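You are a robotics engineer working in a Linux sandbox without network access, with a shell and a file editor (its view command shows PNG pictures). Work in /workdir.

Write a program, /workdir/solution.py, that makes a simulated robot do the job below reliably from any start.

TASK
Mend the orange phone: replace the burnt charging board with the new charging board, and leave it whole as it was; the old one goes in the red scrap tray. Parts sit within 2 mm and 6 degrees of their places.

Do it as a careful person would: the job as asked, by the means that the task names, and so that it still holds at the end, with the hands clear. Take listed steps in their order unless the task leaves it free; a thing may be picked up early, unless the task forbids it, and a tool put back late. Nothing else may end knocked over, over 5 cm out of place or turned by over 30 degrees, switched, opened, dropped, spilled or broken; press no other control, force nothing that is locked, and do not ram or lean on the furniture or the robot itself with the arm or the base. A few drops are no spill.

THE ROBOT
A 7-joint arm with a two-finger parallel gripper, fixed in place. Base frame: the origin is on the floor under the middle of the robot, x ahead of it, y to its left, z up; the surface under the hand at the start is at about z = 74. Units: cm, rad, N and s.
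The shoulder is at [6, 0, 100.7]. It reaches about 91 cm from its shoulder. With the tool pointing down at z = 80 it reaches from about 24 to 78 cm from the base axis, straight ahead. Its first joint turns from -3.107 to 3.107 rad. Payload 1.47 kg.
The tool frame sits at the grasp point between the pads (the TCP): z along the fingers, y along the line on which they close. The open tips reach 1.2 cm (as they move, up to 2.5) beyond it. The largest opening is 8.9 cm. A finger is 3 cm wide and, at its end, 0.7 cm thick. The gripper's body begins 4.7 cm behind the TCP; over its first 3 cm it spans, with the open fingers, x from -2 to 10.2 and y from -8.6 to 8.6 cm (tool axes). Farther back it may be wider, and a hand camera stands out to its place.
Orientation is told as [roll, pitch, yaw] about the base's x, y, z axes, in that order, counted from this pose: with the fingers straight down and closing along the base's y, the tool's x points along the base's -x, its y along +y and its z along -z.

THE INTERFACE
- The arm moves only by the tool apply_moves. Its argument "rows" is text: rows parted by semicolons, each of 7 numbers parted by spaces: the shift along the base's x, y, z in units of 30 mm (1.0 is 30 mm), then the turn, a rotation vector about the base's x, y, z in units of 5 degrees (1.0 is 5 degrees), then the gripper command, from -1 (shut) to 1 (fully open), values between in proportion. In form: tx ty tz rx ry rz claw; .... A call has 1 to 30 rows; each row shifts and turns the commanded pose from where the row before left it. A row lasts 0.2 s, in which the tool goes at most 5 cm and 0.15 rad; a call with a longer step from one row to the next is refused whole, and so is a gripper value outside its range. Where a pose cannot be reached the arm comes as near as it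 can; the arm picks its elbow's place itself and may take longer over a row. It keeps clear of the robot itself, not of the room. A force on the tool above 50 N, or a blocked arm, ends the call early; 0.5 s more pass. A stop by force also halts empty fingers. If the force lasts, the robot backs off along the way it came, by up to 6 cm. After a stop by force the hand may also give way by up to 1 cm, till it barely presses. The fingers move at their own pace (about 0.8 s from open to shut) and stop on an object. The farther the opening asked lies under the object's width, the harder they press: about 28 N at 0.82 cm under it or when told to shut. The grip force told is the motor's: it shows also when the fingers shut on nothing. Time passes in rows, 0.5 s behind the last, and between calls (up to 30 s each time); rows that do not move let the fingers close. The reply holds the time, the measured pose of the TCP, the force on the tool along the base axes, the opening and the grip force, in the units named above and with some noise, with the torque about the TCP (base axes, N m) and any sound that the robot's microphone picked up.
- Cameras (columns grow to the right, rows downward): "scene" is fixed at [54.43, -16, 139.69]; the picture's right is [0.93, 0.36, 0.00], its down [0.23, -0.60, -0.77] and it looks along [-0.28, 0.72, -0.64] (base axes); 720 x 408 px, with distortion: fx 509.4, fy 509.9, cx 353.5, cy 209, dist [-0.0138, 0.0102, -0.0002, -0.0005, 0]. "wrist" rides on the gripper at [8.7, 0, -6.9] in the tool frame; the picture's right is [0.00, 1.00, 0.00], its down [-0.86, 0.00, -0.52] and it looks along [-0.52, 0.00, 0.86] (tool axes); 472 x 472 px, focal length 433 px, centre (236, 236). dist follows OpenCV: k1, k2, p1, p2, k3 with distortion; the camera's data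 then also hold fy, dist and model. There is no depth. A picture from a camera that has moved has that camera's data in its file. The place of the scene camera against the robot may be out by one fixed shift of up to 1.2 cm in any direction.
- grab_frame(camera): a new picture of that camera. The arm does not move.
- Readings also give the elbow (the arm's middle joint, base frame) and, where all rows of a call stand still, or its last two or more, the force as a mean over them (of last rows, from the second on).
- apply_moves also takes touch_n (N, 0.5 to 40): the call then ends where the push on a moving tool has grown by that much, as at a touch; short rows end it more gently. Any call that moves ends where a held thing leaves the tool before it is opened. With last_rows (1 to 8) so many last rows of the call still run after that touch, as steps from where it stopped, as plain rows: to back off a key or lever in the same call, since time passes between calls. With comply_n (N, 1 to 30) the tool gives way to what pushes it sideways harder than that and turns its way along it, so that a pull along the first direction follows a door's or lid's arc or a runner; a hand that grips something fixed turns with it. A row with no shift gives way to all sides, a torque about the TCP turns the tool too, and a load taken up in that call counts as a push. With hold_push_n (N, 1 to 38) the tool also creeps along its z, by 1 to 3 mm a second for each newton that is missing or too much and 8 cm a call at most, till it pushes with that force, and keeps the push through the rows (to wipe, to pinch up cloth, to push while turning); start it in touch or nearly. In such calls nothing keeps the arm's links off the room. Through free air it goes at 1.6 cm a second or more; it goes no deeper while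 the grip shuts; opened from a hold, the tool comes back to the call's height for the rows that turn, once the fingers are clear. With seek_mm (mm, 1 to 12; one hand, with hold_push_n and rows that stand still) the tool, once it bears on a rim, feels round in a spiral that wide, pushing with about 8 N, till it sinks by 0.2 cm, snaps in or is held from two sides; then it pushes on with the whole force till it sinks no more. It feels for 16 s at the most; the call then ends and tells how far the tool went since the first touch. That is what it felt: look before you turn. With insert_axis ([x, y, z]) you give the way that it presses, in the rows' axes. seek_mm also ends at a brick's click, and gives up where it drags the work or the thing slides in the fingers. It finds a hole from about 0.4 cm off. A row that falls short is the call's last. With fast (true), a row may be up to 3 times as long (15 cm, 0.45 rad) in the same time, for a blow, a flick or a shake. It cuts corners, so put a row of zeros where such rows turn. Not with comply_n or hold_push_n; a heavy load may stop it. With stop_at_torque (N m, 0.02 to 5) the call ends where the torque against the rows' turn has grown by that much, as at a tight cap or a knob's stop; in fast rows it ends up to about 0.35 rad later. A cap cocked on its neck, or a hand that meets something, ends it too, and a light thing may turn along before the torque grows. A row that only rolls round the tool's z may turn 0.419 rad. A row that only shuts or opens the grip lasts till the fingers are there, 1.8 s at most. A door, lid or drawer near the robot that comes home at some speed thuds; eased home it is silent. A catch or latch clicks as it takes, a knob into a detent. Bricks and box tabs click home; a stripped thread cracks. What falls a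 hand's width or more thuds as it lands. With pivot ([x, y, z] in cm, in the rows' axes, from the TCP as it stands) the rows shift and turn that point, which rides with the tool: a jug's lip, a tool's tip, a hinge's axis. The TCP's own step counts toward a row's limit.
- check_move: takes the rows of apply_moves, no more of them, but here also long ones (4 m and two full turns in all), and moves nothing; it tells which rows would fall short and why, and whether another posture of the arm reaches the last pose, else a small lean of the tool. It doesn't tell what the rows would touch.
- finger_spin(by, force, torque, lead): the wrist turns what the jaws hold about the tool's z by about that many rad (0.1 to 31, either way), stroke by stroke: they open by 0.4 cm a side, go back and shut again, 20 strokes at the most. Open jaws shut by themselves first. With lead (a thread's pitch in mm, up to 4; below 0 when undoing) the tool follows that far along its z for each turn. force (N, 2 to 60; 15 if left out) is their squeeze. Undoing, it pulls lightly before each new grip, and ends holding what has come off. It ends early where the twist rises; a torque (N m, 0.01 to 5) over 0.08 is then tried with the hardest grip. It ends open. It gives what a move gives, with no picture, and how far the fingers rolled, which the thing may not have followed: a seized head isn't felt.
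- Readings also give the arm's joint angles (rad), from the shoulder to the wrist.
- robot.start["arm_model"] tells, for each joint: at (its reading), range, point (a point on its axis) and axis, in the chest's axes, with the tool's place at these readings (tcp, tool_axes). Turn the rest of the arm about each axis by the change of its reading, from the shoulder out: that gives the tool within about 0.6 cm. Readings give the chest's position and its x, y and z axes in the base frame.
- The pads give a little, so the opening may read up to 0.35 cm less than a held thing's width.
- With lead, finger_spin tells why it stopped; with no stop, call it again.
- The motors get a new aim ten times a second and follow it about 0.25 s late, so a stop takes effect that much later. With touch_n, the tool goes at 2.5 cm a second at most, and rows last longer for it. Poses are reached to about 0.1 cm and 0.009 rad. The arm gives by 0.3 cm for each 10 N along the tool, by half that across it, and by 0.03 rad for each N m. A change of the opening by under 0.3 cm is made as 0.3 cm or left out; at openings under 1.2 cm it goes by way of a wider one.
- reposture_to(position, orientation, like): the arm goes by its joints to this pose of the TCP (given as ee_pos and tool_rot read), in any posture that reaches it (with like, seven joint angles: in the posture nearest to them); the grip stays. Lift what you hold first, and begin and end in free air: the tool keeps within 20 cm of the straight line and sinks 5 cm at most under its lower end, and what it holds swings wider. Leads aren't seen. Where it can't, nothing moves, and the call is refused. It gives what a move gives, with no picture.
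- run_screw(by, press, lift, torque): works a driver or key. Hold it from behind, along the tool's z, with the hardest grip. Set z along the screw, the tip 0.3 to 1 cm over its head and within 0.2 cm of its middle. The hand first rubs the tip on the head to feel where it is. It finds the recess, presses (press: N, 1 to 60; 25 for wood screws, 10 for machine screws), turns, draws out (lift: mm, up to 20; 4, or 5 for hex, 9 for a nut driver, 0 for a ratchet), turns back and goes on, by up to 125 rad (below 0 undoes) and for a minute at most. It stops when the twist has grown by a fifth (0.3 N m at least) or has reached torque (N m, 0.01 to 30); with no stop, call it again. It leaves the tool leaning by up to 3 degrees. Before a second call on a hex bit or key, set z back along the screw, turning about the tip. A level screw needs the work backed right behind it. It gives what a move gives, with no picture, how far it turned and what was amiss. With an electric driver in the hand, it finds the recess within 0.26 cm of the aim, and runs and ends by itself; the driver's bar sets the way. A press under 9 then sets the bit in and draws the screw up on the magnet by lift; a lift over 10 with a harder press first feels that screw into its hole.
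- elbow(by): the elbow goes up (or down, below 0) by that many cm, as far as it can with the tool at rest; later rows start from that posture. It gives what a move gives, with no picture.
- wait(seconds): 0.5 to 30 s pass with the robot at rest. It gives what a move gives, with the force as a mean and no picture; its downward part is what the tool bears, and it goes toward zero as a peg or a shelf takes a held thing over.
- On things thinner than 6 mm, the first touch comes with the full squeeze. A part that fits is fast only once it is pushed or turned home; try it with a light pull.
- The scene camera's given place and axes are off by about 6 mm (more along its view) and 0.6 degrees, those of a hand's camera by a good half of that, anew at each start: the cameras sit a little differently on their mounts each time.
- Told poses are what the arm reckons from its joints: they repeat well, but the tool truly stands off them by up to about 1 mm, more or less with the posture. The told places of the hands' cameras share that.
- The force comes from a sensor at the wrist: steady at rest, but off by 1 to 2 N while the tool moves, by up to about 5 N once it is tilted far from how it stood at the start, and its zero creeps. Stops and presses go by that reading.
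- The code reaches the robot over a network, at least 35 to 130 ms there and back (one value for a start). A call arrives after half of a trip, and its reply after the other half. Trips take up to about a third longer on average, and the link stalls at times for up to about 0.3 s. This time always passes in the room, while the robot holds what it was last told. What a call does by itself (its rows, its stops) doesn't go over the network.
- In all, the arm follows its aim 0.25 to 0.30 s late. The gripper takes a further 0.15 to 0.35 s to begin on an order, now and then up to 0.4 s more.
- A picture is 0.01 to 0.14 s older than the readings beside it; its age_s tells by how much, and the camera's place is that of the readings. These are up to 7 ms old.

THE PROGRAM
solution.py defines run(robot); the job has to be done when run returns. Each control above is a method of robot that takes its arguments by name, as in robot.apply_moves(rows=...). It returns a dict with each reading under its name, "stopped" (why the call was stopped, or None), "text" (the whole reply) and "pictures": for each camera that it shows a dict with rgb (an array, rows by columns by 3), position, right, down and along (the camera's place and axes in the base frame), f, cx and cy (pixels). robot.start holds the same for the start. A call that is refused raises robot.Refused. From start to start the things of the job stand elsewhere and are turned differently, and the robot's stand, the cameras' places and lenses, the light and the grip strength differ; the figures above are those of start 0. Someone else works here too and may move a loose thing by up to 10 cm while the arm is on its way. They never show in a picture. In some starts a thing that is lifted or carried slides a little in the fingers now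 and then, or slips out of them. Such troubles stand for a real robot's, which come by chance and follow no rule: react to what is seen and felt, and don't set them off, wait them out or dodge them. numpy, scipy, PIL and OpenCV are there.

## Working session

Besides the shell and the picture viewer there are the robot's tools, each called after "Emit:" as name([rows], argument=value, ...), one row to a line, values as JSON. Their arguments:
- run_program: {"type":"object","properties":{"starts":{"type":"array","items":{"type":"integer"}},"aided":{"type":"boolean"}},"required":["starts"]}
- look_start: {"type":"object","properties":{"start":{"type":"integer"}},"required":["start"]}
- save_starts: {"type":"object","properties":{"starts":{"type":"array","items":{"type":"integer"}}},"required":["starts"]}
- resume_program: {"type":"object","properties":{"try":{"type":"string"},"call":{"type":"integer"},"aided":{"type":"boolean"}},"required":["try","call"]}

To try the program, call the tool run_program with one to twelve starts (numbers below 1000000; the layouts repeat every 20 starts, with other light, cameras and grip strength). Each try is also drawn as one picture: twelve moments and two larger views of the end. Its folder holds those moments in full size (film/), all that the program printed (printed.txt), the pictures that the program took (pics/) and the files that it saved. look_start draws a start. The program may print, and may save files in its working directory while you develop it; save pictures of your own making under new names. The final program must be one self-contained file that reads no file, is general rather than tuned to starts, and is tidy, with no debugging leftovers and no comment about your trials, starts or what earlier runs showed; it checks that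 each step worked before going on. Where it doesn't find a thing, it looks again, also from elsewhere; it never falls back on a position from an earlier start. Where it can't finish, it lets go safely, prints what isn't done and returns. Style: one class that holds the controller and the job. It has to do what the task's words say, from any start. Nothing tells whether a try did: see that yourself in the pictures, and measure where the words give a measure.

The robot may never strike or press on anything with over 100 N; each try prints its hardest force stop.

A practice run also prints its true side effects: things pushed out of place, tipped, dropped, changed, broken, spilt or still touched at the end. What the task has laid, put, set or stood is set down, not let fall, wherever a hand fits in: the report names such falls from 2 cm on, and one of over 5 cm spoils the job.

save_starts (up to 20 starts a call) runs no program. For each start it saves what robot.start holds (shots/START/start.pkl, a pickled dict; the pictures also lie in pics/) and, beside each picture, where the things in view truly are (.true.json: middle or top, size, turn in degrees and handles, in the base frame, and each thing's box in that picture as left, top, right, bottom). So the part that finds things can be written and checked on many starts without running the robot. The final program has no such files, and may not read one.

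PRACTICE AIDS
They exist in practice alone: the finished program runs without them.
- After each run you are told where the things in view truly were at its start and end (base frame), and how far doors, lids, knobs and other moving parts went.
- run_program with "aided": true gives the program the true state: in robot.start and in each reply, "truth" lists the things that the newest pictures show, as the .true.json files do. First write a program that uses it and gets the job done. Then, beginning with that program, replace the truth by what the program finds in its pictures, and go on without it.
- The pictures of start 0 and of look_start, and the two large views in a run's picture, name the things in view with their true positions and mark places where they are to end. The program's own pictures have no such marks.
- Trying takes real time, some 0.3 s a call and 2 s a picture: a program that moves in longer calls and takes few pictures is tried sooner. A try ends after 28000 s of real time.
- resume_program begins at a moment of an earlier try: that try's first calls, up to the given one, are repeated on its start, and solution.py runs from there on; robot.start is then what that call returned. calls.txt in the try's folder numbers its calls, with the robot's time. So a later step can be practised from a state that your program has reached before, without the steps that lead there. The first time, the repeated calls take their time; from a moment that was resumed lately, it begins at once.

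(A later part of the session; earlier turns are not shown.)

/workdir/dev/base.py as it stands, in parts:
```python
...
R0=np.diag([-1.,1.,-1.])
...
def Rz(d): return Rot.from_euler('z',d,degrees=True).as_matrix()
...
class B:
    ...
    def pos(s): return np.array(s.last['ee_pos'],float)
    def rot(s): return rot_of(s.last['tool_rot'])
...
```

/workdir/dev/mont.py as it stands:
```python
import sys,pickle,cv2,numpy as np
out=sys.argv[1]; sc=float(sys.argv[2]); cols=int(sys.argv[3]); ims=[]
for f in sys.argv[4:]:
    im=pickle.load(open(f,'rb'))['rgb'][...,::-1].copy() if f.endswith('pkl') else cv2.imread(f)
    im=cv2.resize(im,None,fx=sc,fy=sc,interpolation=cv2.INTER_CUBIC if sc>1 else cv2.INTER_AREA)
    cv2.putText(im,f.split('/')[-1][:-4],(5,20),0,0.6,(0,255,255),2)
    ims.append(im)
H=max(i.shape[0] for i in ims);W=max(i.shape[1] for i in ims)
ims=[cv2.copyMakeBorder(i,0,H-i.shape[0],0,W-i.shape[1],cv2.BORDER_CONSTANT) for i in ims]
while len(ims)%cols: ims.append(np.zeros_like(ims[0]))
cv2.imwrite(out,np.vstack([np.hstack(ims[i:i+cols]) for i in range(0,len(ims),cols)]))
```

```bash
cd /workdir; R=$(ls -d runs/* | tail -1); echo $R; cat $R/printed.txt | cut -c1-190; python3 dev/mont.py pics/a.png 1.4 3 $R/ph0.pkl $R/cgrip.pkl $R/cover.pkl $R/in?.pkl; tail -1 $R/calls.txt
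```

```text
runs/004_start7
clock: 3.9
ee_pos: [42.0, 14.0, 99.97]
tool_rot: [0.002, 0.004, -3.14]
contact_force: [0.2, 0.0, 0.3]
moment: [-0.02, 0.02, -0.01]
grip_width: 8.88
finger_force: 0.1
joint angles: [0.386, -0.302, -0.012, 2.255, -0.007, 1.187, 0.375]
elbow: [2.59, -1.38, 130.2]
chest position: [-0.02, -0.01, 100.69]
chest axes: [[1.0, 0.0, 0.0], [0.0, 1.0, 0.0], [0.0, 0.0, 1.0]]
t 5.6 aim [47. 14. 85.] pos [46.97, 13.97, 84.99] rot [-0.004, -0.004, 3.138] F [-0.2, -0.1, -0.1] M [0.0, -0.04, 0.0] w 8.88 ff 0.0 stop None {}
t 6.8 aim [46.97 13.97 84.99] pos [46.98, 13.98, 84.99] rot [-0.004, -0.004, 3.138] F [-0.1, 0.1, -0.2] M [-0.01, -0.02, 0.0] w 8.88 ff 0.1 stop None {}
t 7.6 aim [47. 14. 85.] pos [46.98, 13.98, 85.0] rot [-0.004, -0.004, 3.138] F [-0.2, 0.1, -0.3] M [-0.01, -0.04, 0.0] w 8.88 ff 0.1 stop None {}
t 8.4 aim [47. 14. 85.] pos [47.04, 14.05, 85.01] rot [0.002, 0.004, -3.135] F [0.0, 0.0, 0.0] M [0.0, 0.0, -0.02] w 8.88 ff 0.0 stop None {}
t 9.2 aim [47. 14. 85.] pos [46.98, 13.95, 85.01] rot [0.002, 0.005, 3.138] F [0.2, 0.2, 0.0] M [-0.02, 0.03, 0.0] w 8.88 ff 0.1 stop None {}
t 10.0 aim [47. 14. 85.] pos [46.99, 14.1, 85.01] rot [0.005, -0.007, 3.14] F [-0.1, -0.2, 0.1] M [0.02, -0.02, -0.02] w 8.88 ff 0.1 stop None {}
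t 11.6 aim [45. 27. 80.] pos [44.98, 26.94, 80.02] rot [0.0, -0.003, 3.142] F [0.2, 0.4, -0.3] M [-0.06, 0.02, -0.01] w 8.88 ff 0.0 stop None {}
t 12.8 aim [44.98 26.94 80.02] pos [44.98, 26.93, 80.02] rot [-0.001, -0.004, -3.142] F [0.2, 0.1, -0.3] M [-0.02, 0.03, -0.01] w 8.88 ff 0.1 stop None {}
t 13.6 aim [45. 27. 80.] pos [45.05, 27.01, 80.03] rot [-0.005, 0.009, -3.142] F [0.3, 0.4, 0.1] M [-0.06, 0.05, -0.01] w 8.88 ff 0.1 stop None {}
t 14.4 aim [45. 27. 80.] pos [44.97, 27.02, 79.91] rot [0.001, -0.003, -3.135] F [0.1, -0.1, -0.8] M [0.01, 0.01, -0.02] w 8.88 ff 0.1 stop None {}
t 15.2 aim [45. 27. 80.] pos [44.97, 26.99, 80.03] rot [0.002, -0.002, 3.138] F [-0.3, 0.0, 0.1] M [-0.01, -0.05, 0.0] w 8.88 ff 0.2 stop None {}
t 16.0 aim [45. 27. 80.] pos [44.97, 27.0, 80.01] rot [0.002, -0.002, 3.138] F [-0.1, 0.1, 0.2] M [-0.01, -0.02, 0.0] w 8.88 ff 0.0 stop None {}
t 17.6 aim [47. 14. 82.] pos [47.03, 14.02, 82.02] rot [-0.001, 0.002, -3.14] F [0.3, 0.1, -0.3] M [-0.02, 0.03, -0.01] w 8.88 ff 0.0 stop None {}
t 18.8 aim [47.03 14.02 82.02] pos [47.03, 14.02, 82.03] rot [0.0, 0.002, -3.14] F [-0.1, 0.2, -0.2] M [-0.03, -0.03, -0.01] w 8.88 ff 0.1 stop None {}
t 19.6 aim [47. 14. 82.] pos [47.03, 14.02, 82.03] rot [0.0, 0.002, -3.14] F [-0.1, 0.2, -0.2] M [-0.04, -0.02, -0.01] w 8.88 ff 0.1 stop None {}
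t 20.4 aim [47. 14. 82.] pos [46.98, 13.9, 81.89] rot [0.0, 0.002, -3.14] F [0.2, 0.3, -0.1] M [-0.04, 0.02, 0.0] w 8.88 ff 0.0 stop None {}
t 21.2 aim [47. 14. 82.] pos [47.05, 14.01, 82.02] rot [0.0, 0.002, -3.14] F [-0.1, 0.3, 0.3] M [-0.05, -0.03, 0.0] w 8.88 ff 0.0 stop None {}
t 22.0 aim [47. 14. 82.] pos [46.98, 14.08, 82.06] rot [-0.005, -0.005, -3.14] F [0.0, 0.1, -0.5] M [-0.03, -0.01, 0.0] w 8.88 ff 0.1 stop None {}
clock: 22.0
ee_pos: [46.98, 14.08, 82.06]
tool_rot: [-0.005, -0.005, -3.14]
contact_force: [0.0, 0.1, -0.5]
moment: [-0.03, -0.01, 0.0]
grip_width: 8.88
finger_force: 0.1
joint angles: [0.333, 0.122, -0.005, 2.363, 0.012, 0.66, 0.318]
elbow: [14.29, 2.83, 129.1]
joints allow a turn about the tool's z of: [2.793, -3.491]
chest position: [-0.02, -0.01, 100.69]
chest axes: [[1.0, 0.0, 0.0], [0.0, 1.0, 0.0], [0.0, 0.0, 1.0]]
t 23.5 aim [48.64 14.   87.22] pos [48.64, 13.99, 87.24] rot [0.002, -0.002, 3.135] F [0.5, 0.4, -0.4] M [-0.04, 0.06, -0.01] w 7.48 ff 0.0 stop None {}
t 24.6 aim [47. 14. 82.] pos [47.02, 13.97, 81.98] rot [0.0, 0.0, -3.138] F [0.3, 0.4, 0.0] M [-0.06, 0.04, -0.02] w 7.48 ff 0.1 stop None {}
t 25.8 aim [47.   14.   78.85] pos [46.99, 13.99, 78.79] rot [0.0, 0.0, -3.14] F [0.1, 0.2, -0.1] M [-0.04, 0.01, -0.01] w 7.48 ff 0.1 stop None {}
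t 26.6 aim [47.   14.   78.85] pos [46.98, 13.98, 78.9] rot [0.0, 0.0, -3.14] F [-0.1, -0.1, 0.0] M [0.01, -0.01, 0.0] w 7.48 ff 0.0 stop None {}
t 29.0 aim [46.98 13.98 78.9 ] pos [46.98, 13.98, 78.91] rot [0.0, 0.0, -3.14] F [-0.2, -0.2, 0.4] M [0.02, -0.03, -0.01] w 5.97 ff 24.2 stop None {}
t 31.6 aim [46.98 13.98 80.41] pos [46.99, 14.01, 80.37] rot [0.0, 0.0, -3.14] F [0.1, 0.0, -0.3] M [0.0, 0.01, -0.01] w 5.97 ff 23.8 stop None {'heard': 'pop'}
t 32.5 aim [47. 14. 83.] pos [46.96, 13.99, 83.07] rot [0.0, 0.0, -3.14] F [0.5, 0.2, -0.2] M [-0.04, 0.07, 0.0] w 5.97 ff 24.6 stop None {}
t 34.2 aim [44. 28. 83.] pos [44.05, 28.04, 82.96] rot [0.003, 0.0, 3.135] F [0.4, -0.2, -0.2] M [0.01, 0.06, -0.01] w 5.97 ff 24.0 stop None {}
t 35.2 aim [44. 28. 77.] pos [44.07, 27.99, 77.04] rot [0.0, 0.003, -3.14] F [-0.6, -0.4, -0.5] M [0.06, -0.08, 0.0] w 5.97 ff 24.3 stop None {}
t 37.7 aim [44.  28.  75.8] pos [43.95, 27.96, 76.36] rot [0.0, 0.002, -3.14] F [0.3, 0.1, 0.0] M [-0.03, 0.08, -0.01] w 5.97 ff 24.4 stop stopped in row 10: the force on the tool changed by
t 39.9 aim [43.95 27.96 76.36] pos [43.95, 27.96, 76.36] rot [0.0, 0.002, -3.14] F [0.1, 0.2, -0.2] M [-0.04, 0.01, -0.01] w 7.48 ff 0.1 stop None {}
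t 41.1 aim [44. 28. 85.] pos [44.0, 27.97, 85.03] rot [0.0, 0.002, -3.14] F [0.5, 0.1, -0.3] M [-0.02, 0.08, -0.01] w 7.48 ff 0.0 stop None {}
     new charging board [43.4, 1.2, 75.3] [4.6, 1.7, 0.3] 39.0 0 [75.1, 75.4] 
     orange back cover [44.0, 28.0, 74.5] [5.9, 11.9, 1.1] -90.0 0 [74.0, 75.1] 
     ribbed parts rest [47.2, -3.5, 74.5] [17.0, 7.0, 1.1] -51.0 0 [74.0, 75.1] 
t 42.7 aim [47.09 14.   84.65] pos [47.1, 14.03, 84.58] rot [-0.002, -0.002, -3.14] F [-0.1, 0.1, -0.5] M [-0.02, 0.0, -0.01] w 8.88 ff 0.1 stop None {}
     new charging board [43.4, 1.2, 75.3] [4.6, 1.7, 0.3] 39.0 0 [75.1, 75.4] 
     white battery [46.2, 14.0, 77.2] [4.2, 4.8, 0.6] -90.0 0 [76.9, 77.5] 
     inner frame [47.0, 14.0, 77.0] [5.6, 11.6, 0.9] -90.0 0 [76.6, 77.5] 
     orange back cover [44.0, 28.0, 74.5] [5.9, 11.9, 1.1] -90.0 0 [74.0, 75.1] 
     ribbed parts rest [47.2, -3.5, 74.5] [17.0, 7.0, 1.1] -51.0 0 [74.0, 75.1] 
t 44.6 aim [43.14 14.   84.61] pos [43.14, 13.98, 84.7] rot [-0.002, 0.541, 3.133] F [0.8, 0.5, -0.5] M [-0.06, 0.07, -0.05] w 8.88 ff 0.0 stop None {}
     new charging board [43.4, 1.2, 75.3] [4.6, 1.7, 0.3] 39.0 0 [75.1, 75.4] 
     white battery [46.2, 14.0, 77.2] [4.2, 4.8, 0.6] -90.0 0 [76.9, 77.5] 
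     inner frame [47.0, 14.0, 77.0] [5.6, 11.6, 0.9] -90.0 0 [76.6, 77.5] 
     orange back cover [44.0, 28.0, 74.5] [5.9, 11.9, 1.1] -90.0 0 [74.0, 75.1] 
     ribbed parts rest [47.2, -3.5, 74.5] [17.0, 7.0, 1.1] -51.0 0 [74.0, 75.1] 
t 47.9 aim [47.36 11.96 84.37] pos [47.36, 11.93, 84.29] rot [-0.004, -0.267, 1.751] F [0.2, -0.1, 0.1] M [0.01, 0.04, 0.01] w 8.88 ff 0.0 stop None {}
     new charging board [43.4, 1.2, 75.3] [4.6, 1.7, 0.3] 39.0 0 [75.1, 75.4] 
     white battery [46.2, 14.0, 77.2] [4.2, 4.8, 0.6] -90.0 0 [76.9, 77.5] 
     inner frame [47.0, 14.0, 77.0] [5.6, 11.6, 0.9] -90.0 0 [76.6, 77.5] 
     orange back cover [44.0, 28.0, 74.5] [5.9, 11.9, 1.1] -90.0 0 [74.0, 75.1] 
     ribbed parts rest [47.2, -3.5, 74.5] [17.0, 7.0, 1.1] -51.0 0 [74.0, 75.1] 
t 51.0 aim [47. 14. 85.] pos [47.02, 14.0, 84.94] rot [0.0, 0.007, -3.136] F [0.3, 0.1, -0.2] M [-0.01, 0.05, -0.01] w 8.88 ff 0.2 stop None {}
42 51.0 s grab_frame
```

View /workdir/pics/a.png

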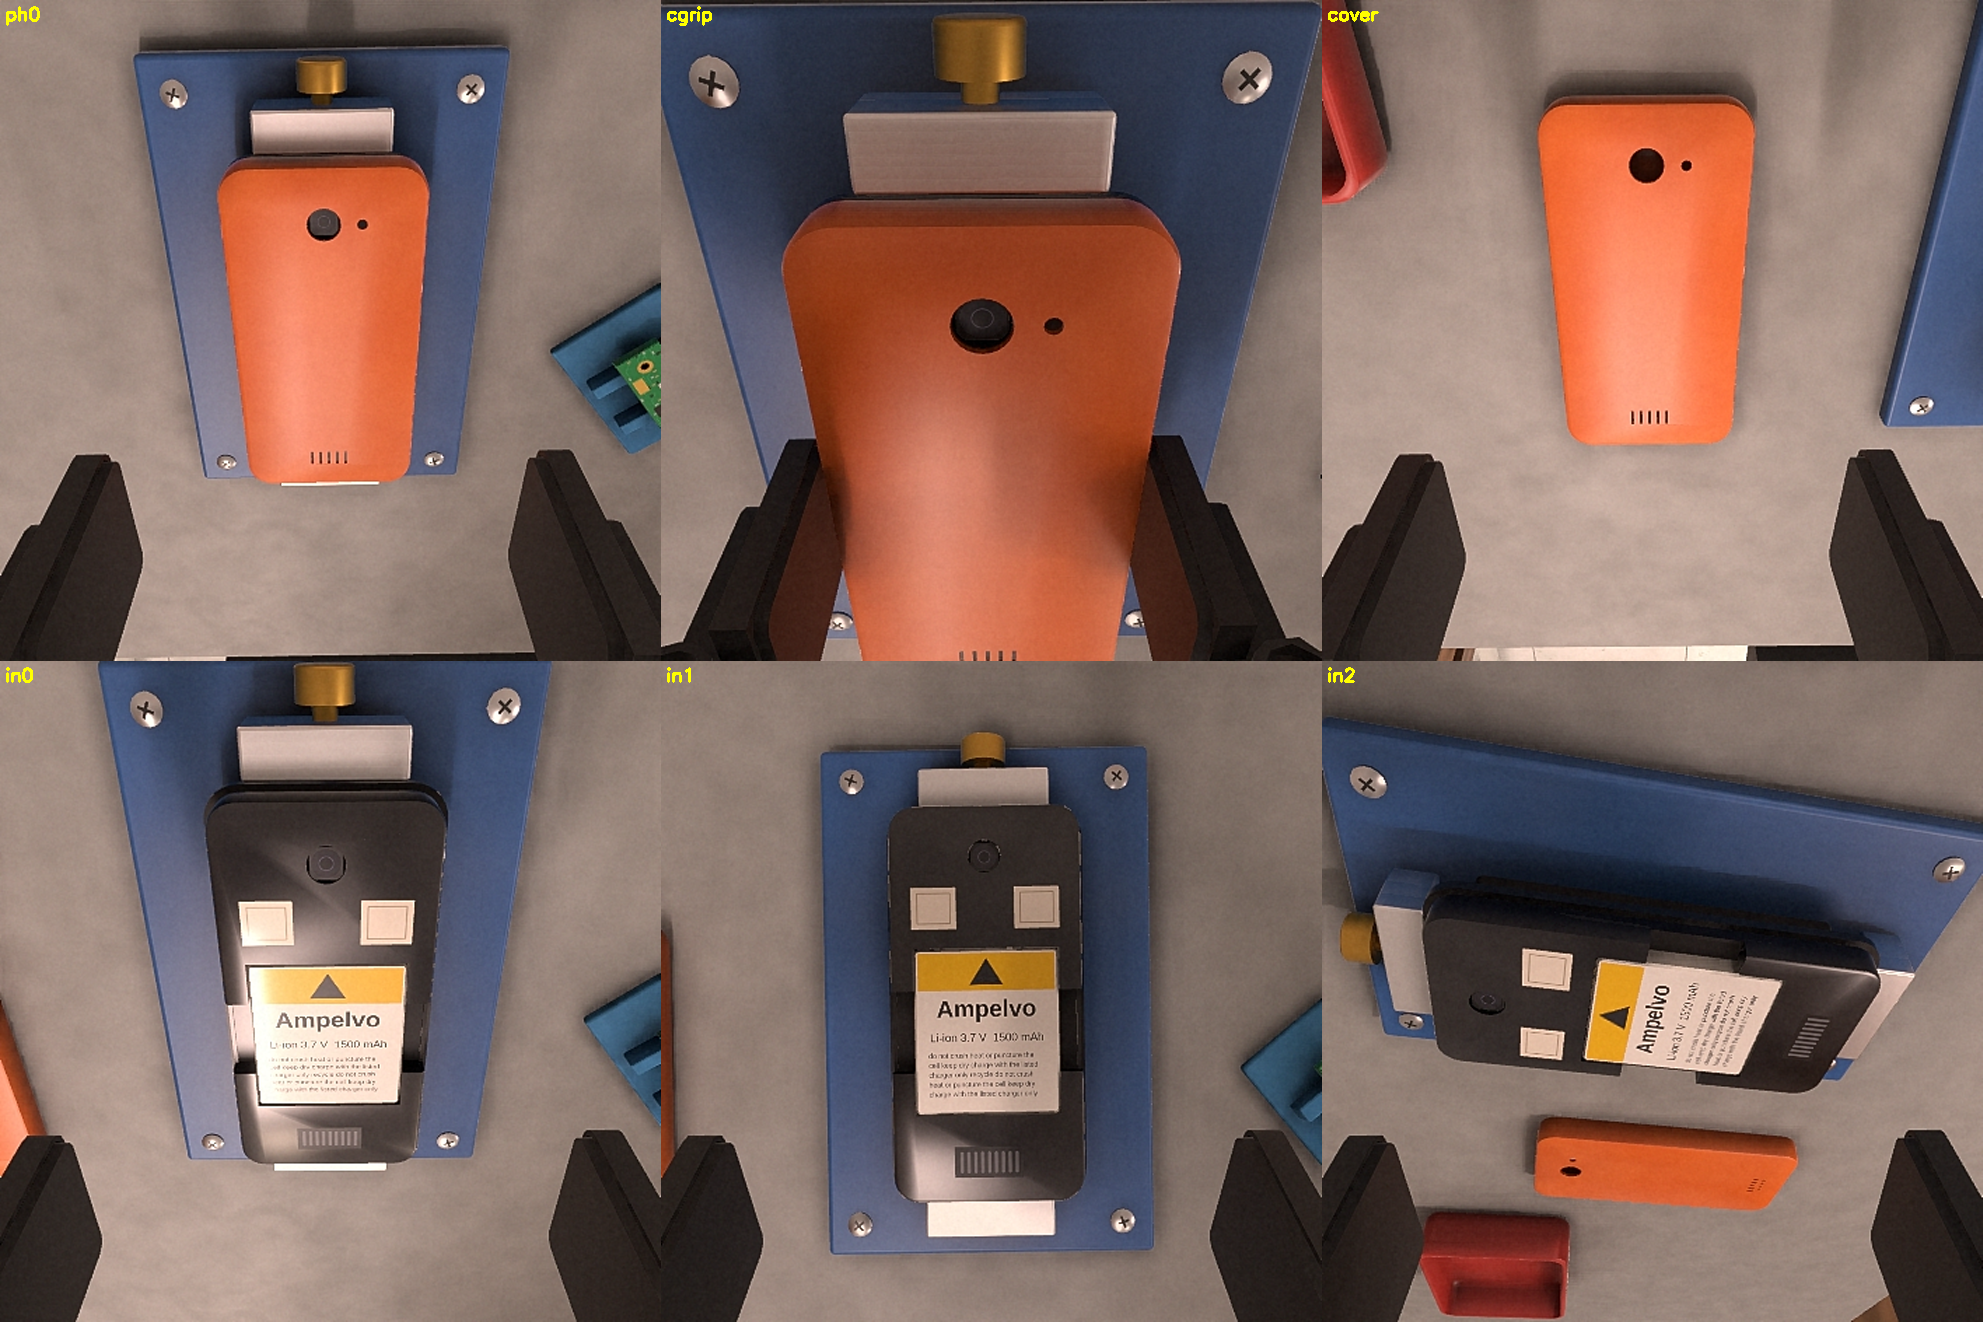

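```bash
cd /workdir; cat > dev/e4.py <<'EOF'
def run(robot):
    b=B(robot)
    R=Rz(180)@R0
    b.last=robot.reposture_to(position=[45,14,90],orientation=[0,0,np.pi],like=[0.37,0,0,2,0,1,0.37])
    S={'p':np.array([45,14,90.]),'R':R}
    def mv(d,rv=(0,0,0),n=1,z=0,tag='',**kw):
        d=np.array(d,float); rv=np.array(rv,float)
        row=' '.join(f'{v:.6f}' for v in [*(d/n/3),*(np.degrees(rv)/n/5),1])
        b.last=robot.apply_moves(rows=';'.join([row]*n+['0 0 0 0 0 0 1']*z),**kw)
        S['p']=S['p']+d; S['R']=Rot.from_rotvec(rv).as_matrix()@S['R']
        print(tag,d,rv,n,z,'t',b.last['clock'],'err',np.round(b.pos()-S['p'],2),np.round(Rot.from_matrix(b.rot()@S['R'].T).as_rotvec()*1000).astype(int),b.last['joint angles'])
    mv([0,0,0])
    for i in range(8): mv([0.02,0,0])
    for i in range(8): mv([0,0.02,0])
    for i in range(5): mv([0,0,-0.05])
    for i in range(4): mv([0,0,-1],n=1)
    for i in range(4): mv([0,0,1],n=5)
    for i in range(4): mv([0,0,-1],n=5,z=2)
    for i in range(4): mv([0,0,1],n=5,touch_n=5)
    for i in range(6): mv([0,0,0],[0,0,0.002])
    for i in range(6): mv([0,0,0],[0,0.002,0])
    for i in range(6): mv([0,5*(-1)**i,0],n=2)
    for i in range(6): mv([0,5*(-1)**i,0],n=10)
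EOF
cat dev/base.py dev/e4.py > solution.py
```

```text
(no output)
```

Emit:
run_program(starts=[7])

```text
start 7: the program ran to its end; ended at 77 s after 63 calls; force stops 0; side effects: none; picture: runs/005_start7/film.png
truly, at the start (base frame, cm): new charging board middle [43.4, 1.2, 75.3], turned 39.0 degrees; inner frame middle [47.0, 14.0, 77.0], turned -90.0 degrees; orange back cover middle [47.0, 14.0, 77.1], turned -90.0 degrees; mend scrap top [51.5, 41.0, 74.4], turned -87.0 degrees; ribbed parts rest middle [47.2, -3.5, 74.5], turned -51.0 degrees; phone leaflet middle [70.5, 11.9, 87.3], turned -94.0 degrees; red scrap tray middle [51.5, 41.0, 75.2], turned -87.0 degrees
truly, at the end (base frame, cm): new charging board middle [43.4, 1.2, 75.3], turned 39.0 degrees; inner frame middle [47.0, 14.0, 77.0], turned -90.0 degrees; orange back cover middle [47.0, 14.0, 77.1], turned -90.0 degrees; mend scrap top [51.5, 41.0, 74.4], turned -87.0 degrees; ribbed parts rest middle [47.2, -3.5, 74.5], turned -51.0 degrees; phone leaflet middle [70.5, 11.9, 87.3], turned -94.0 degrees; red scrap tray middle [51.5, 41.0, 75.2], turned -87.0 degrees
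]
 [0. 0. 0.] [0.    0.    0.002] 1 0 t 49.6 err [-0.01 -0.05 -0.03] [ 2  2 -1] [0.426, -0.086, -0.079, 2.349, -0.007, 0.88, 0.342]
 [0. 0. 0.] [0.    0.    0.002] 1 0 t 50.4 err [-0.01 -0.05 -0.03] [ 2  2 -3] [0.426, -0.086, -0.079, 2.349, -0.007, 0.88, 0.342]
 [0. 0. 0.] [0.    0.002 0.   ] 1 0 t 51.2 err [-0.01 -0.05 -0.03] [ 2  0 -3] [0.426, -0.086, -0.079, 2.349, -0.007, 0.88, 0.342]
 [0. 0. 0.] [0.    0.002 0.   ] 1 0 t 52.0 err [-0.01 -0.05 -0.03] [ 2 -2 -3] [0.426, -0.086, -0.079, 2.349, -0.007, 0.88, 0.342]
 [0. 0. 0.] [0.    0.002 0.   ] 1 0 t 52.8 err [-0.01 -0.05 -0.03] [ 2 -4 -3] [0.426, -0.086, -0.079, 2.349, -0.007, 0.88, 0.342]
 [0. 0. 0.] [0.    0.002 0.   ] 1 0 t 53.6 err [-0.01 -0.05 -0.03] [ 2 -6 -3] [0.426, -0.086, -0.079, 2.349, -0.007, 0.88, 0.342]
 [0. 0. 0.] [0.    0.002 0.   ] 1 0 t 54.4 err [ 0.04 -0.02 -0.01] [ 0  1 -3] [0.426, -0.079, -0.08, 2.339, -0.003, 0.89, 0.34]
 [0. 0. 0.] [0.    0.002 0.   ] 1 0 t 55.2 err [ 0.01  0.04 -0.01] [ 0 -3 -3] [0.426, -0.079, -0.079, 2.34, -0.005, 0.888, 0.342]
 [0. 5. 0.] [0. 0. 0.] 2 0 t 56.2 err [0.01 0.01 0.06] [-2 -3 -3] [0.473, -0.019, -0.019, 2.271, 0.002, 0.897, 0.445]
 [ 0. -5.  0.] [0. 0. 0.] 2 0 t 57.2 err [-0.07 -0.04 -0.05] [ 2 -3 -1] [0.417, -0.082, -0.072, 2.346, -0.002, 0.887, 0.337]
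 [0. 5. 0.] [0. 0. 0.] 2 0 t 58.2 err [0.03 0.09 0.05] [-2 -5 -3] [0.466, -0.017, -0.01, 2.269, 0.002, 0.897, 0.445]
 [ 0. -5.  0.] [0. 0. 0.] 2 0 t 59.2 err [-0.07 -0.06 -0.05] [ 2 -3 -1] [0.408, -0.082, -0.063, 2.346, -0.002, 0.887, 0.337]
 [0. 5. 0.] [0. 0. 0.] 2 0 t 60.2 err [0.04 0.01 0.01] [-2 -3 -3] [0.457, -0.017, -0.002, 2.269, 0.003, 0.897, 0.445]
 [ 0. -5.  0.] [0. 0. 0.] 2 0 t 61.4 err [-0.06 -0.08 -0.02] [ 0 -3 -3] [0.401, -0.082, -0.056, 2.344, -0.002, 0.887, 0.339]
 [0. 5. 0.] [0. 0. 0.] 10 0 t 64.0 err [-0.03  0.   -0.  ] [ 0 -3 -3] [0.449, -0.019, 0.005, 2.272, 0.003, 0.895, 0.443]
 [ 0. -5.  0.] [0. 0. 0.] 10 0 t 66.6 err [-0.03 -0.01 -0.06] [ 0 -3 -3] [0.394, -0.08, -0.047, 2.342, -0.002, 0.887, 0.339]
 [0. 5. 0.] [0. 0. 0.] 10 0 t 69.2 err [-0.03  0.06  0.01] [ 0 -3 -3] [0.443, -0.017, 0.012, 2.272, 0.003, 0.895, 0.443]
 [ 0. -5.  0.] [0. 0. 0.] 10 0 t 71.8 err [-0.03 -0.05 -0.02] [ 0 -3 -3] [0.387, -0.08, -0.042, 2.342, 0.0, 0.888, 0.337]
 [0. 5. 0.] [0. 0. 0.] 10 0 t 74.3 err [-0.03  0.09  0.02] [ 0 -3 -3] [0.436, -0.017, 0.019, 2.271, 0.005, 0.897, 0.443]
 [ 0. -5.  0.] [0. 0. 0.] 10 0 t 77.0 err [-0.02 -0.02  0.04] [ 0 -3 -3] [0.38, -0.082, -0.035, 2.342, 0.0, 0.888, 0.337]
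```

```bash
cd /workdir; R=$(ls -d runs/* | tail -1); echo $R; cat $R/printed.txt | cut -c1-190
```

```text
runs/005_start7
 [0. 0. 0.] [0. 0. 0.] 1 0 t 4.6 err [-0.02 -0.02  0.  ] [2 2 0] [0.438, -0.096, -0.093, 2.351, -0.009, 0.887, 0.351]
 [0.02 0.   0.  ] [0. 0. 0.] 1 0 t 5.4 err [-0.04 -0.02  0.  ] [2 2 0] [0.438, -0.096, -0.093, 2.351, -0.009, 0.887, 0.351]
 [0.02 0.   0.  ] [0. 0. 0.] 1 0 t 6.2 err [-0.06 -0.02  0.  ] [2 2 0] [0.438, -0.096, -0.093, 2.351, -0.009, 0.887, 0.351]
 [0.02 0.   0.  ] [0. 0. 0.] 1 0 t 7.0 err [-0.08 -0.02  0.  ] [2 2 0] [0.438, -0.096, -0.093, 2.351, -0.009, 0.887, 0.351]
 [0.02 0.   0.  ] [0. 0. 0.] 1 0 t 7.8 err [0.05 0.01 0.  ] [2 2 0] [0.436, -0.091, -0.093, 2.346, -0.009, 0.888, 0.351]
 [0.02 0.   0.  ] [0. 0. 0.] 1 0 t 8.6 err [0.02 0.01 0.01] [2 2 0] [0.436, -0.091, -0.093, 2.347, -0.009, 0.887, 0.351]
 [0.02 0.   0.  ] [0. 0. 0.] 1 0 t 9.4 err [0.01 0.01 0.01] [2 2 0] [0.438, -0.091, -0.093, 2.347, -0.009, 0.887, 0.351]
 [0.02 0.   0.  ] [0. 0. 0.] 1 0 t 10.2 err [-0.02  0.01  0.01] [2 2 0] [0.436, -0.091, -0.093, 2.347, -0.009, 0.887, 0.351]
 [0.02 0.   0.  ] [0. 0. 0.] 1 0 t 11.0 err [-0.04  0.01  0.01] [2 2 0] [0.438, -0.091, -0.093, 2.347, -0.009, 0.887, 0.351]
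 [0.   0.02 0.  ] [0. 0. 0.] 1 0 t 11.8 err [-0.04 -0.01  0.01] [2 2 0] [0.436, -0.091, -0.093, 2.347, -0.009, 0.887, 0.351]
 [0.   0.02 0.  ] [0. 0. 0.] 1 0 t 12.6 err [-0.03 -0.03  0.01] [2 2 0] [0.436, -0.091, -0.093, 2.347, -0.009, 0.887, 0.351]
 [0.   0.02 0.  ] [0. 0. 0.] 1 0 t 13.3 err [-0.04 -0.05  0.01] [2 2 0] [0.438, -0.091, -0.093, 2.347, -0.009, 0.887, 0.351]
 [0.   0.02 0.  ] [0. 0. 0.] 1 0 t 14.1 err [0.02 0.03 0.01] [2 2 1] [0.438, -0.089, -0.093, 2.344, -0.009, 0.888, 0.351]
 [0.   0.02 0.  ] [0. 0. 0.] 1 0 t 14.9 err [0.02 0.   0.  ] [2 2 0] [0.438, -0.089, -0.093, 2.344, -0.009, 0.888, 0.351]
 [0.   0.02 0.  ] [0. 0. 0.] 1 0 t 15.7 err [ 0.02 -0.02  0.01] [2 2 0] [0.438, -0.089, -0.093, 2.344, -0.009, 0.888, 0.351]
 [0.   0.02 0.  ] [0. 0. 0.] 1 0 t 16.5 err [ 0.02 -0.04  0.01] [2 2 0] [0.438, -0.089, -0.093, 2.344, -0.009, 0.888, 0.351]
 [0.   0.02 0.  ] [0. 0. 0.] 1 0 t 17.3 err [ 0.02 -0.06  0.01] [2 2 0] [0.438, -0.089, -0.093, 2.344, -0.009, 0.888, 0.351]
 [ 0.    0.   -0.05] [0. 0. 0.] 1 0 t 18.1 err [ 0.02 -0.06  0.06] [2 2 0] [0.438, -0.089, -0.093, 2.344, -0.009, 0.888, 0.351]
 [ 0.    0.   -0.05] [0. 0. 0.] 1 0 t 18.9 err [ 0.02 -0.05  0.  ] [2 2 0] [0.438, -0.087, -0.093, 2.346, -0.009, 0.885, 0.351]
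 [ 0.    0.   -0.05] [0. 0. 0.] 1 0 t 19.7 err [ 0.03 -0.05  0.06] [2 2 0] [0.438, -0.087, -0.093, 2.346, -0.009, 0.885, 0.351]
 [ 0.    0.   -0.05] [0. 0. 0.] 1 0 t 20.5 err [ 0.03 -0.06  0.01] [2 2 0] [0.438, -0.086, -0.093, 2.347, -0.007, 0.881, 0.351]
 [ 0.    0.   -0.05] [0. 0. 0.] 1 0 t 21.3 err [ 0.03 -0.06  0.07] [2 2 0] [0.438, -0.086, -0.093, 2.347, -0.007, 0.881, 0.351]
 [ 0.  0. -1.] [0. 0. 0.] 1 0 t 22.1 err [-0.01  0.02  0.01] [2 2 0] [0.438, -0.068, -0.091, 2.361, -0.005, 0.85, 0.351]
 [ 0.  0. -1.] [0. 0. 0.] 1 0 t 22.9 err [-0.03 -0.06  0.05] [2 2 0] [0.436, -0.052, -0.091, 2.374, -0.003, 0.82, 0.349]
 [ 0.  0. -1.] [0. 0. 0.] 1 0 t 23.7 err [-0.02  0.01 -0.02] [ 2  2 -1] [0.436, -0.031, -0.089, 2.388, -0.002, 0.787, 0.347]
 [ 0.  0. -1.] [0. 0. 0.] 1 0 t 24.5 err [-0.04 -0.01  0.04] [ 2  2 -1] [0.435, -0.012, -0.089, 2.396, 0.002, 0.759, 0.346]
 [0. 0. 1.] [0. 0. 0.] 5 0 t 26.1 err [-0.01 -0.03  0.02] [ 2  2 -1] [0.435, -0.031, -0.089, 2.386, -0.002, 0.787, 0.347]
 [0. 0. 1.] [0. 0. 0.] 5 0 t 27.6 err [-0.   -0.02  0.01] [2 2 0] [0.433, -0.051, -0.087, 2.374, -0.003, 0.819, 0.349]
 [0. 0. 1.] [0. 0. 0.] 5 0 t 29.2 err [0.02 0.02 0.09] [ 2  2 -1] [0.433, -0.068, -0.086, 2.36, -0.005, 0.85, 0.351]
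 [0. 0. 1.] [0. 0. 0.] 5 0 t 30.8 err [-0.02  0.   -0.  ] [ 2  2 -1] [0.431, -0.086, -0.084, 2.347, -0.007, 0.88, 0.353]
 [ 0.  0. -1.] [0. 0. 0.] 5 2 t 33.1 err [ 0.01 -0.01 -0.01] [ 2  2 -1] [0.431, -0.068, -0.084, 2.361, -0.005, 0.848, 0.351]
 [ 0.  0. -1.] [0. 0. 0.] 5 2 t 35.0 err [-0.01 -0.05  0.01] [ 2  2 -1] [0.429, -0.051, -0.084, 2.375, -0.003, 0.819, 0.349]
 [ 0.  0. -1.] [0. 0. 0.] 5 2 t 37.0 err [-0.    0.   -0.04] [ 2  2 -1] [0.429, -0.03, -0.084, 2.386, 0.0, 0.787, 0.346]
 [ 0.  0. -1.] [0. 0. 0.] 5 2 t 39.0 err [ 0.05 -0.02 -0.  ] [2 2 0] [0.428, -0.009, -0.084, 2.395, 0.002, 0.757, 0.344]
 [0. 0. 1.] [0. 0. 0.] 5 0 t 40.6 err [ 0.03 -0.03 -0.03] [2 2 0] [0.428, -0.03, -0.082, 2.386, 0.0, 0.787, 0.346]
 [0. 0. 1.] [0. 0. 0.] 5 0 t 42.2 err [ 0.02 -0.02  0.05] [2 2 1] [0.428, -0.051, -0.08, 2.374, -0.003, 0.819, 0.347]
 [0. 0. 1.] [0. 0. 0.] 5 0 t 43.8 err [ 0.03 -0.01  0.02] [2 2 0] [0.426, -0.068, -0.08, 2.361, -0.005, 0.848, 0.349]
 [0. 0. 1.] [0. 0. 0.] 5 0 t 45.4 err [-0.01 -0.05 -0.02] [2 2 0] [0.426, -0.086, -0.079, 2.349, -0.007, 0.878, 0.351]
 [0. 0. 0.] [0.    0.    0.002] 1 0 t 46.2 err [-0.01 -0.05 -0.03] [ 2  2 -2] [0.426, -0.086, -0.079, 2.349, -0.007, 0.88, 0.351]
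 [0. 0. 0.] [0.    0.    0.002] 1 0 t 47.0 err [-0.01 -0.05 -0.03] [ 2  2 -4] [0.426, -0.086, -0.079, 2.349, -0.007, 0.88, 0.351]
 [0. 0. 0.] [0.    0.    0.002] 1 0 t 47.9 err [-0.01 -0.05 -0.03] [2 2 3] [0.426, -0.086, -0.079, 2.349, -0.007, 0.88, 0.342]
 [0. 0. 0.] [0.    0.    0.002] 1 0 t 48.9 err [-0.01 -0.05 -0.03] [2 2 1] [0.426, -0.086, -0.079, 2.349, -0.007, 0.88, 0.342]
 [0. 0. 0.] [0.    0.    0.002] 1 0 t 49.6 err [-0.01 -0.05 -0.03] [ 2  2 -1] [0.426, -0.086, -0.079, 2.349, -0.007, 0.88, 0.342]
 [0. 0. 0.] [0.    0.    0.002] 1 0 t 50.4 err [-0.01 -0.05 -0.03] [ 2  2 -3] [0.426, -0.086, -0.079, 2.349, -0.007, 0.88, 0.342]
 [0. 0. 0.] [0.    0.002 0.   ] 1 0 t 51.2 err [-0.01 -0.05 -0.03] [ 2  0 -3] [0.426, -0.086, -0.079, 2.349, -0.007, 0.88, 0.342]
 [0. 0. 0.] [0.    0.002 0.   ] 1 0 t 52.0 err [-0.01 -0.05 -0.03] [ 2 -2 -3] [0.426, -0.086, -0.079, 2.349, -0.007, 0.88, 0.342]
 [0. 0. 0.] [0.    0.002 0.   ] 1 0 t 52.8 err [-0.01 -0.05 -0.03] [ 2 -4 -3] [0.426, -0.086, -0.079, 2.349, -0.007, 0.88, 0.342]
 [0. 0. 0.] [0.    0.002 0.   ] 1 0 t 53.6 err [-0.01 -0.05 -0.03] [ 2 -6 -3] [0.426, -0.086, -0.079, 2.349, -0.007, 0.88, 0.342]
 [0. 0. 0.] [0.    0.002 0.   ] 1 0 t 54.4 err [ 0.04 -0.02 -0.01] [ 0  1 -3] [0.426, -0.079, -0.08, 2.339, -0.003, 0.89, 0.34]
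 [0. 0. 0.] [0.    0.002 0.   ] 1 0 t 55.2 err [ 0.01  0.04 -0.01] [ 0 -3 -3] [0.426, -0.079, -0.079, 2.34, -0.005, 0.888, 0.342]
 [0. 5. 0.] [0. 0. 0.] 2 0 t 56.2 err [0.01 0.01 0.06] [-2 -3 -3] [0.473, -0.019, -0.019, 2.271, 0.002, 0.897, 0.445]
 [ 0. -5.  0.] [0. 0. 0.] 2 0 t 57.2 err [-0.07 -0.04 -0.05] [ 2 -3 -1] [0.417, -0.082, -0.072, 2.346, -0.002, 0.887, 0.337]
 [0. 5. 0.] [0. 0. 0.] 2 0 t 58.2 err [0.03 0.09 0.05] [-2 -5 -3] [0.466, -0.017, -0.01, 2.269, 0.002, 0.897, 0.445]
 [ 0. -5.  0.] [0. 0. 0.] 2 0 t 59.2 err [-0.07 -0.06 -0.05] [ 2 -3 -1] [0.408, -0.082, -0.063, 2.346, -0.002, 0.887, 0.337]
 [0. 5. 0.] [0. 0. 0.] 2 0 t 60.2 err [0.04 0.01 0.01] [-2 -3 -3] [0.457, -0.017, -0.002, 2.269, 0.003, 0.897, 0.445]
 [ 0. -5.  0.] [0. 0. 0.] 2 0 t 61.4 err [-0.06 -0.08 -0.02] [ 0 -3 -3] [0.401, -0.082, -0.056, 2.344, -0.002, 0.887, 0.339]
 [0. 5. 0.] [0. 0. 0.] 10 0 t 64.0 err [-0.03  0.   -0.  ] [ 0 -3 -3] [0.449, -0.019, 0.005, 2.272, 0.003, 0.895, 0.443]
 [ 0. -5.  0.] [0. 0. 0.] 10 0 t 66.6 err [-0.03 -0.01 -0.06] [ 0 -3 -3] [0.394, -0.08, -0.047, 2.342, -0.002, 0.887, 0.339]
 [0. 5. 0.] [0. 0. 0.] 10 0 t 69.2 err [-0.03  0.06  0.01] [ 0 -3 -3] [0.443, -0.017, 0.012, 2.272, 0.003, 0.895, 0.443]
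 [ 0. -5.  0.] [0. 0. 0.] 10 0 t 71.8 err [-0.03 -0.05 -0.02] [ 0 -3 -3] [0.387, -0.08, -0.042, 2.342, 0.0, 0.888, 0.337]
 [0. 5. 0.] [0. 0. 0.] 10 0 t 74.3 err [-0.03  0.09  0.02] [ 0 -3 -3] [0.436, -0.017, 0.019, 2.271, 0.005, 0.897, 0.443]
 [ 0. -5.  0.] [0. 0. 0.] 10 0 t 77.0 err [-0.02 -0.02  0.04] [ 0 -3 -3] [0.38, -0.082, -0.035, 2.342, 0.0, 0.888, 0.337]
```

```bash
cd /workdir; cat > dev/base.py <<'EOF'
import numpy as np, cv2, pickle
from scipy.spatial.transform import Rotation as Rot
R0=np.diag([-1.,1.,-1.])
def rot_of(rpy): return Rot.from_euler('xyz',rpy).as_matrix()@R0
def Rz(d): return Rot.from_euler('z',d,degrees=True).as_matrix()
def Ry(d): return Rot.from_euler('y',d,degrees=True).as_matrix()
def Rx(d): return Rot.from_euler('x',d,degrees=True).as_matrix()
RF=Rz(180)@R0
class B:
    def __init__(s,robot,w=None):
        s.r=robot; s.last=robot.start; s.g=min(1,(robot.start['grip_width'] if w is None else w)/8.9*2-1)
        s.p=np.array(s.last['ee_pos'],float); s.R=rot_of(s.last['tool_rot'])
    def pos(s): return np.array(s.last['ee_pos'],float)
    def rot(s): return rot_of(s.last['tool_rot'])
    def row(s,d,rv): return ' '.join(f'{v:.5f}' for v in [*(np.array(d)/3),*(np.degrees(rv)/5),s.g])
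    def go(s,p=None,R=None,w=None,step=3.0,hold=0,show=True,**kw):
        p=s.p if p is None else np.array(p,float); R=s.R if R is None else R
        if w is not None: s.g=float(np.clip(w/8.9*2-1,-1,1))
        rv=Rot.from_matrix(R@s.R.T).as_rotvec(); d=p-s.p
        n=int(max(1,np.ceil(np.linalg.norm(d)/step),np.ceil(np.linalg.norm(rv)/0.13)))
        n=min(n,30-hold)
        rows=[s.row(d/n,rv/n)]*n+[s.row([0,0,0],[0,0,0])]*hold
        s.last=s.r.apply_moves(rows=';'.join(rows),**kw)
        if s.last['stopped'] and np.linalg.norm(d)>0:
            s.p=s.p+d*np.dot(s.pos()-s.p,d)/np.dot(d,d); s.R=R
        else: s.p=p; s.R=R
        if show: s.show(p)
        return s.last
    def settle(s,p,tol=0.03):
        p=np.array(p,float); s.go(p,show=False)
        for k in range(8):
            e=s.pos()-p; e[2]=0
            if np.linalg.norm(e)<=tol: break
            s.last=s.r.apply_moves(rows=s.row([0,0,0.3]-0.4*e,[0,0,0])+';'+s.row([0,0,-0.3],[0,0,0]))
            s.p=s.p-0.4*e
        print('settled',k,end=' '); s.show(p)
    def dz(s,d,**kw): return s.go(s.p+[0,0,d],**kw)
    def show(s,p=None):
        l=s.last
        print('t',l['clock'],'aim',None if p is None else np.round(p,2),'pos',l['ee_pos'],'tip %.2f'%(l['ee_pos'][2]-tip(l['grip_width'])),'F',l['contact_force'],'M',l['moment'],'w',l['grip_width'],'ff',l['finger_force'],(l['stopped'] or '')[:60],l.get('heard',''))
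    def pic(s,name,cam='wrist'):
        o=s.r.grab_frame(camera=cam)
        P=dict(o['pictures'][cam]); P['truth']=o.get('truth'); P['ee_pos']=s.last['ee_pos']; P['tool_rot']=s.last['tool_rot']; P['w']=s.last['grip_width']
        pickle.dump(P,open(name+'.pkl','wb'))
        return P
    def cam_to(s,target,dist,R):
        c=np.array([8.7,0,-6.9]); a=np.array([-0.5172,0,0.8559])
        return np.array(target,float)-R@(c+a*dist)
def tip(w):
    s=(w-8.88)/2+3.5465
    return np.sqrt(5.5**2-s*s)-4.204+1.215
def tr(o):
    for t in o.get('truth') or []:
        if t['name'] in('phone leaflet','mend scrap','red scrap tray','ribbed parts rest'): continue
        print('    ',t['name'],t.get('centre'),t['size'],t['yaw'],t.get('tilt'),t.get('foot_top_z'),{k:v for k,v in t.items() if k not in ('name','centre','size','yaw','tilt','foot_top_z','box')} or '')
EOF
cat > dev/e5.py <<'EOF'
def run(robot):
    b=B(robot); R=RF
    b.go([46.2,14,82],R,w=5.0,hold=3)
    b.settle([46.2,14,80.2])
    b.go([46.2,14,78.8],step=0.1,touch_n=2)
    b.pic('b0')
    b.dz(0.15)
    b.go(w=3.4,hold=4); b.pic('b1')
    for i in range(3): b.dz(0.3,step=0.1)
    b.dz(3); tr(b.pic('b2'))
    b.go([34,20,83]); b.go([34,20,77.2]); b.go([34,20,75.8],step=0.1,touch_n=2); b.go(w=5.2,hold=3); b.dz(6)
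    b.go(b.cam_to([47,14,77],17,R),R,w=7.0); tr(b.pic('f0'))
    b.go([47,14,81]); b.settle([47,14,76.75+tip(5.6)])
    b.go(w=4.7,hold=4); b.pic('f1')
    for i in range(5): b.dz(0.3,step=0.1)
    b.dz(3); tr(b.pic('f2'))
EOF
cat dev/base.py dev/e5.py > solution.py
```

```text
(no output)
```

Emit:
resume_program(try="004_start7", call=42, aided=true)

```text
start 7: the program ran to its end; ended at 84 s after 30 calls; force stops 0; side effects: mend frame is still touched; picture: runs/006_start7/film.png
truly, at the start (base frame, cm): new charging board middle [43.4, 1.2, 75.3], turned 39.0 degrees; inner frame middle [47.0, 14.0, 77.0], turned -90.0 degrees; orange back cover middle [47.0, 14.0, 77.1], turned -90.0 degrees; mend scrap top [51.5, 41.0, 74.4], turned -87.0 degrees; ribbed parts rest middle [47.2, -3.5, 74.5], turned -51.0 degrees; phone leaflet middle [70.5, 11.9, 87.3], turned -94.0 degrees; red scrap tray middle [51.5, 41.0, 75.2], turned -87.0 degrees
truly, at the end (base frame, cm): new charging board middle [43.4, 1.2, 75.3], turned 39.0 degrees; loudspeaker middle [42.4, 14.0, 77.2], turned -90.0 degrees; white battery middle [46.3, 14.0, 81.7], turned -90.0 degrees; inner frame middle [47.1, 14.0, 81.6], turned -90.0 degrees; orange back cover middle [44.0, 28.0, 74.5], turned -90.0 degrees; burnt charging board middle [42.4, 14.0, 76.8], turned -90.0 degrees; mend scrap top [51.5, 41.0, 74.4], turned -87.0 degrees; ribbed parts rest middle [47.2, -3.5, 74.5], turned -51.0 degrees; phone leaflet middle [70.5, 11.9, 87.3], turned -94.0 degrees; red scrap tray middle [51.5, 41.0, 75.2], turned -87.0 degrees
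.03] tip 80.57 F [-0.4, 0.0, 0.3] M [0.01, -0.05, -0.01] w 3.35 ff 0.1  
t 65.6 aim [34.  20.  77.2] pos [33.96, 20.03, 77.16] tip 74.70 F [-0.2, 0.8, 0.2] M [-0.1, -0.04, 0.0] w 3.35 ff 0.1  
t 68.4 aim [34.  20.  75.8] pos [33.97, 20.02, 76.48] tip 74.02 F [0.0, -0.2, 0.1] M [0.01, 0.0, -0.01] w 3.35 ff 0.0 stopped in row 11: the force on the tool changed by as much  
t 70.3 aim [34.   20.   76.48] pos [33.97, 20.02, 76.49] tip 74.24 F [-0.2, -0.2, 0.1] M [0.03, -0.03, -0.01] w 5.16 ff 0.0  
t 71.3 aim [34.   20.   82.48] pos [33.97, 20.05, 82.49] tip 80.24 F [0.0, 0.2, 0.1] M [-0.03, 0.0, -0.01] w 5.16 ff 0.0  
t 72.9 aim [47.09 14.   84.65] pos [47.12, 13.93, 84.57] tip 82.71 F [-0.5, 0.4, -0.3] M [-0.07, -0.08, -0.01] w 6.97 ff 0.1  
     new charging board [43.4, 1.2, 75.3] [4.6, 1.7, 0.3] 39.0 0 [75.1, 75.4] 
     white battery [46.2, 14.0, 77.2] [4.2, 4.8, 0.6] -90.0 0 [76.9, 77.5] 
     inner frame [47.0, 14.0, 77.0] [5.6, 11.6, 0.9] -90.0 0 [76.6, 77.5] 
     orange back cover [44.0, 28.0, 74.5] [5.9, 11.9, 1.1] -90.0 0 [74.0, 75.1] 
t 74.0 aim [47. 14. 81.] pos [46.95, 14.0, 80.92] tip 79.06 F [-0.3, 0.0, -0.2] M [-0.01, -0.03, 0.01] w 6.97 ff 0.0  
settled 0 t 74.8 aim [47.   14.   78.92] pos [47.0, 13.99, 78.85] tip 76.99 F [0.1, 0.3, -0.3] M [-0.06, 0.01, 0.0] w 6.97 ff 0.2  
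t 77.0 aim [47.   14.   78.92] pos [46.98, 13.98, 78.84] tip 76.67 F [0.0, -0.5, 0.6] M [-0.02, -0.01, 0.01] w 5.59 ff 24.3  
t 78.3 aim [47.   14.   79.22] pos [46.98, 13.98, 78.84] tip 76.67 F [3.1, 0.8, -7.0] M [-0.01, -0.07, 0.01] w 5.59 ff 24.6  
t 79.7 aim [47.   14.   79.52] pos [46.97, 13.97, 79.47] tip 77.30 F [0.1, 0.3, -0.5] M [-0.04, 0.02, 0.0] w 5.59 ff 24.2  pop
t 80.9 aim [47.   14.   79.82] pos [47.02, 14.0, 79.8] tip 77.63 F [-0.1, -0.1, -0.8] M [0.0, -0.02, 0.0] w 5.59 ff 24.2  
t 82.1 aim [47.   14.   80.12] pos [46.97, 13.98, 80.11] tip 77.94 F [-0.3, 0.1, -0.6] M [-0.02, -0.03, 0.0] w 5.59 ff 24.7  
t 83.3 aim [47.   14.   80.42] pos [46.96, 13.97, 80.37] tip 78.20 F [0.1, 0.2, -0.4] M [-0.04, 0.02, 0.0] w 5.59 ff 24.9  
t 84.1 aim [47.   14.   83.42] pos [46.98, 13.99, 83.37] tip 81.20 F [-0.1, -0.2, -0.2] M [0.03, -0.02, 0.0] w 5.59 ff 24.9  
     new charging board [43.4, 1.2, 75.3] [4.6, 1.7, 0.3] 39.0 0 [75.1, 75.4] 
     white battery [46.3, 14.0, 81.7] [4.2, 4.8, 0.6] -90.0 0 [81.4, 82.0] 
     inner frame [47.1, 14.0, 81.6] [5.6, 11.6, 0.9] -90.0 0 [81.1, 82.0] 
     orange back cover [44.0, 28.0, 74.5] [5.9, 11.9, 1.1] -90.0 0 [74.0, 75.1]
```

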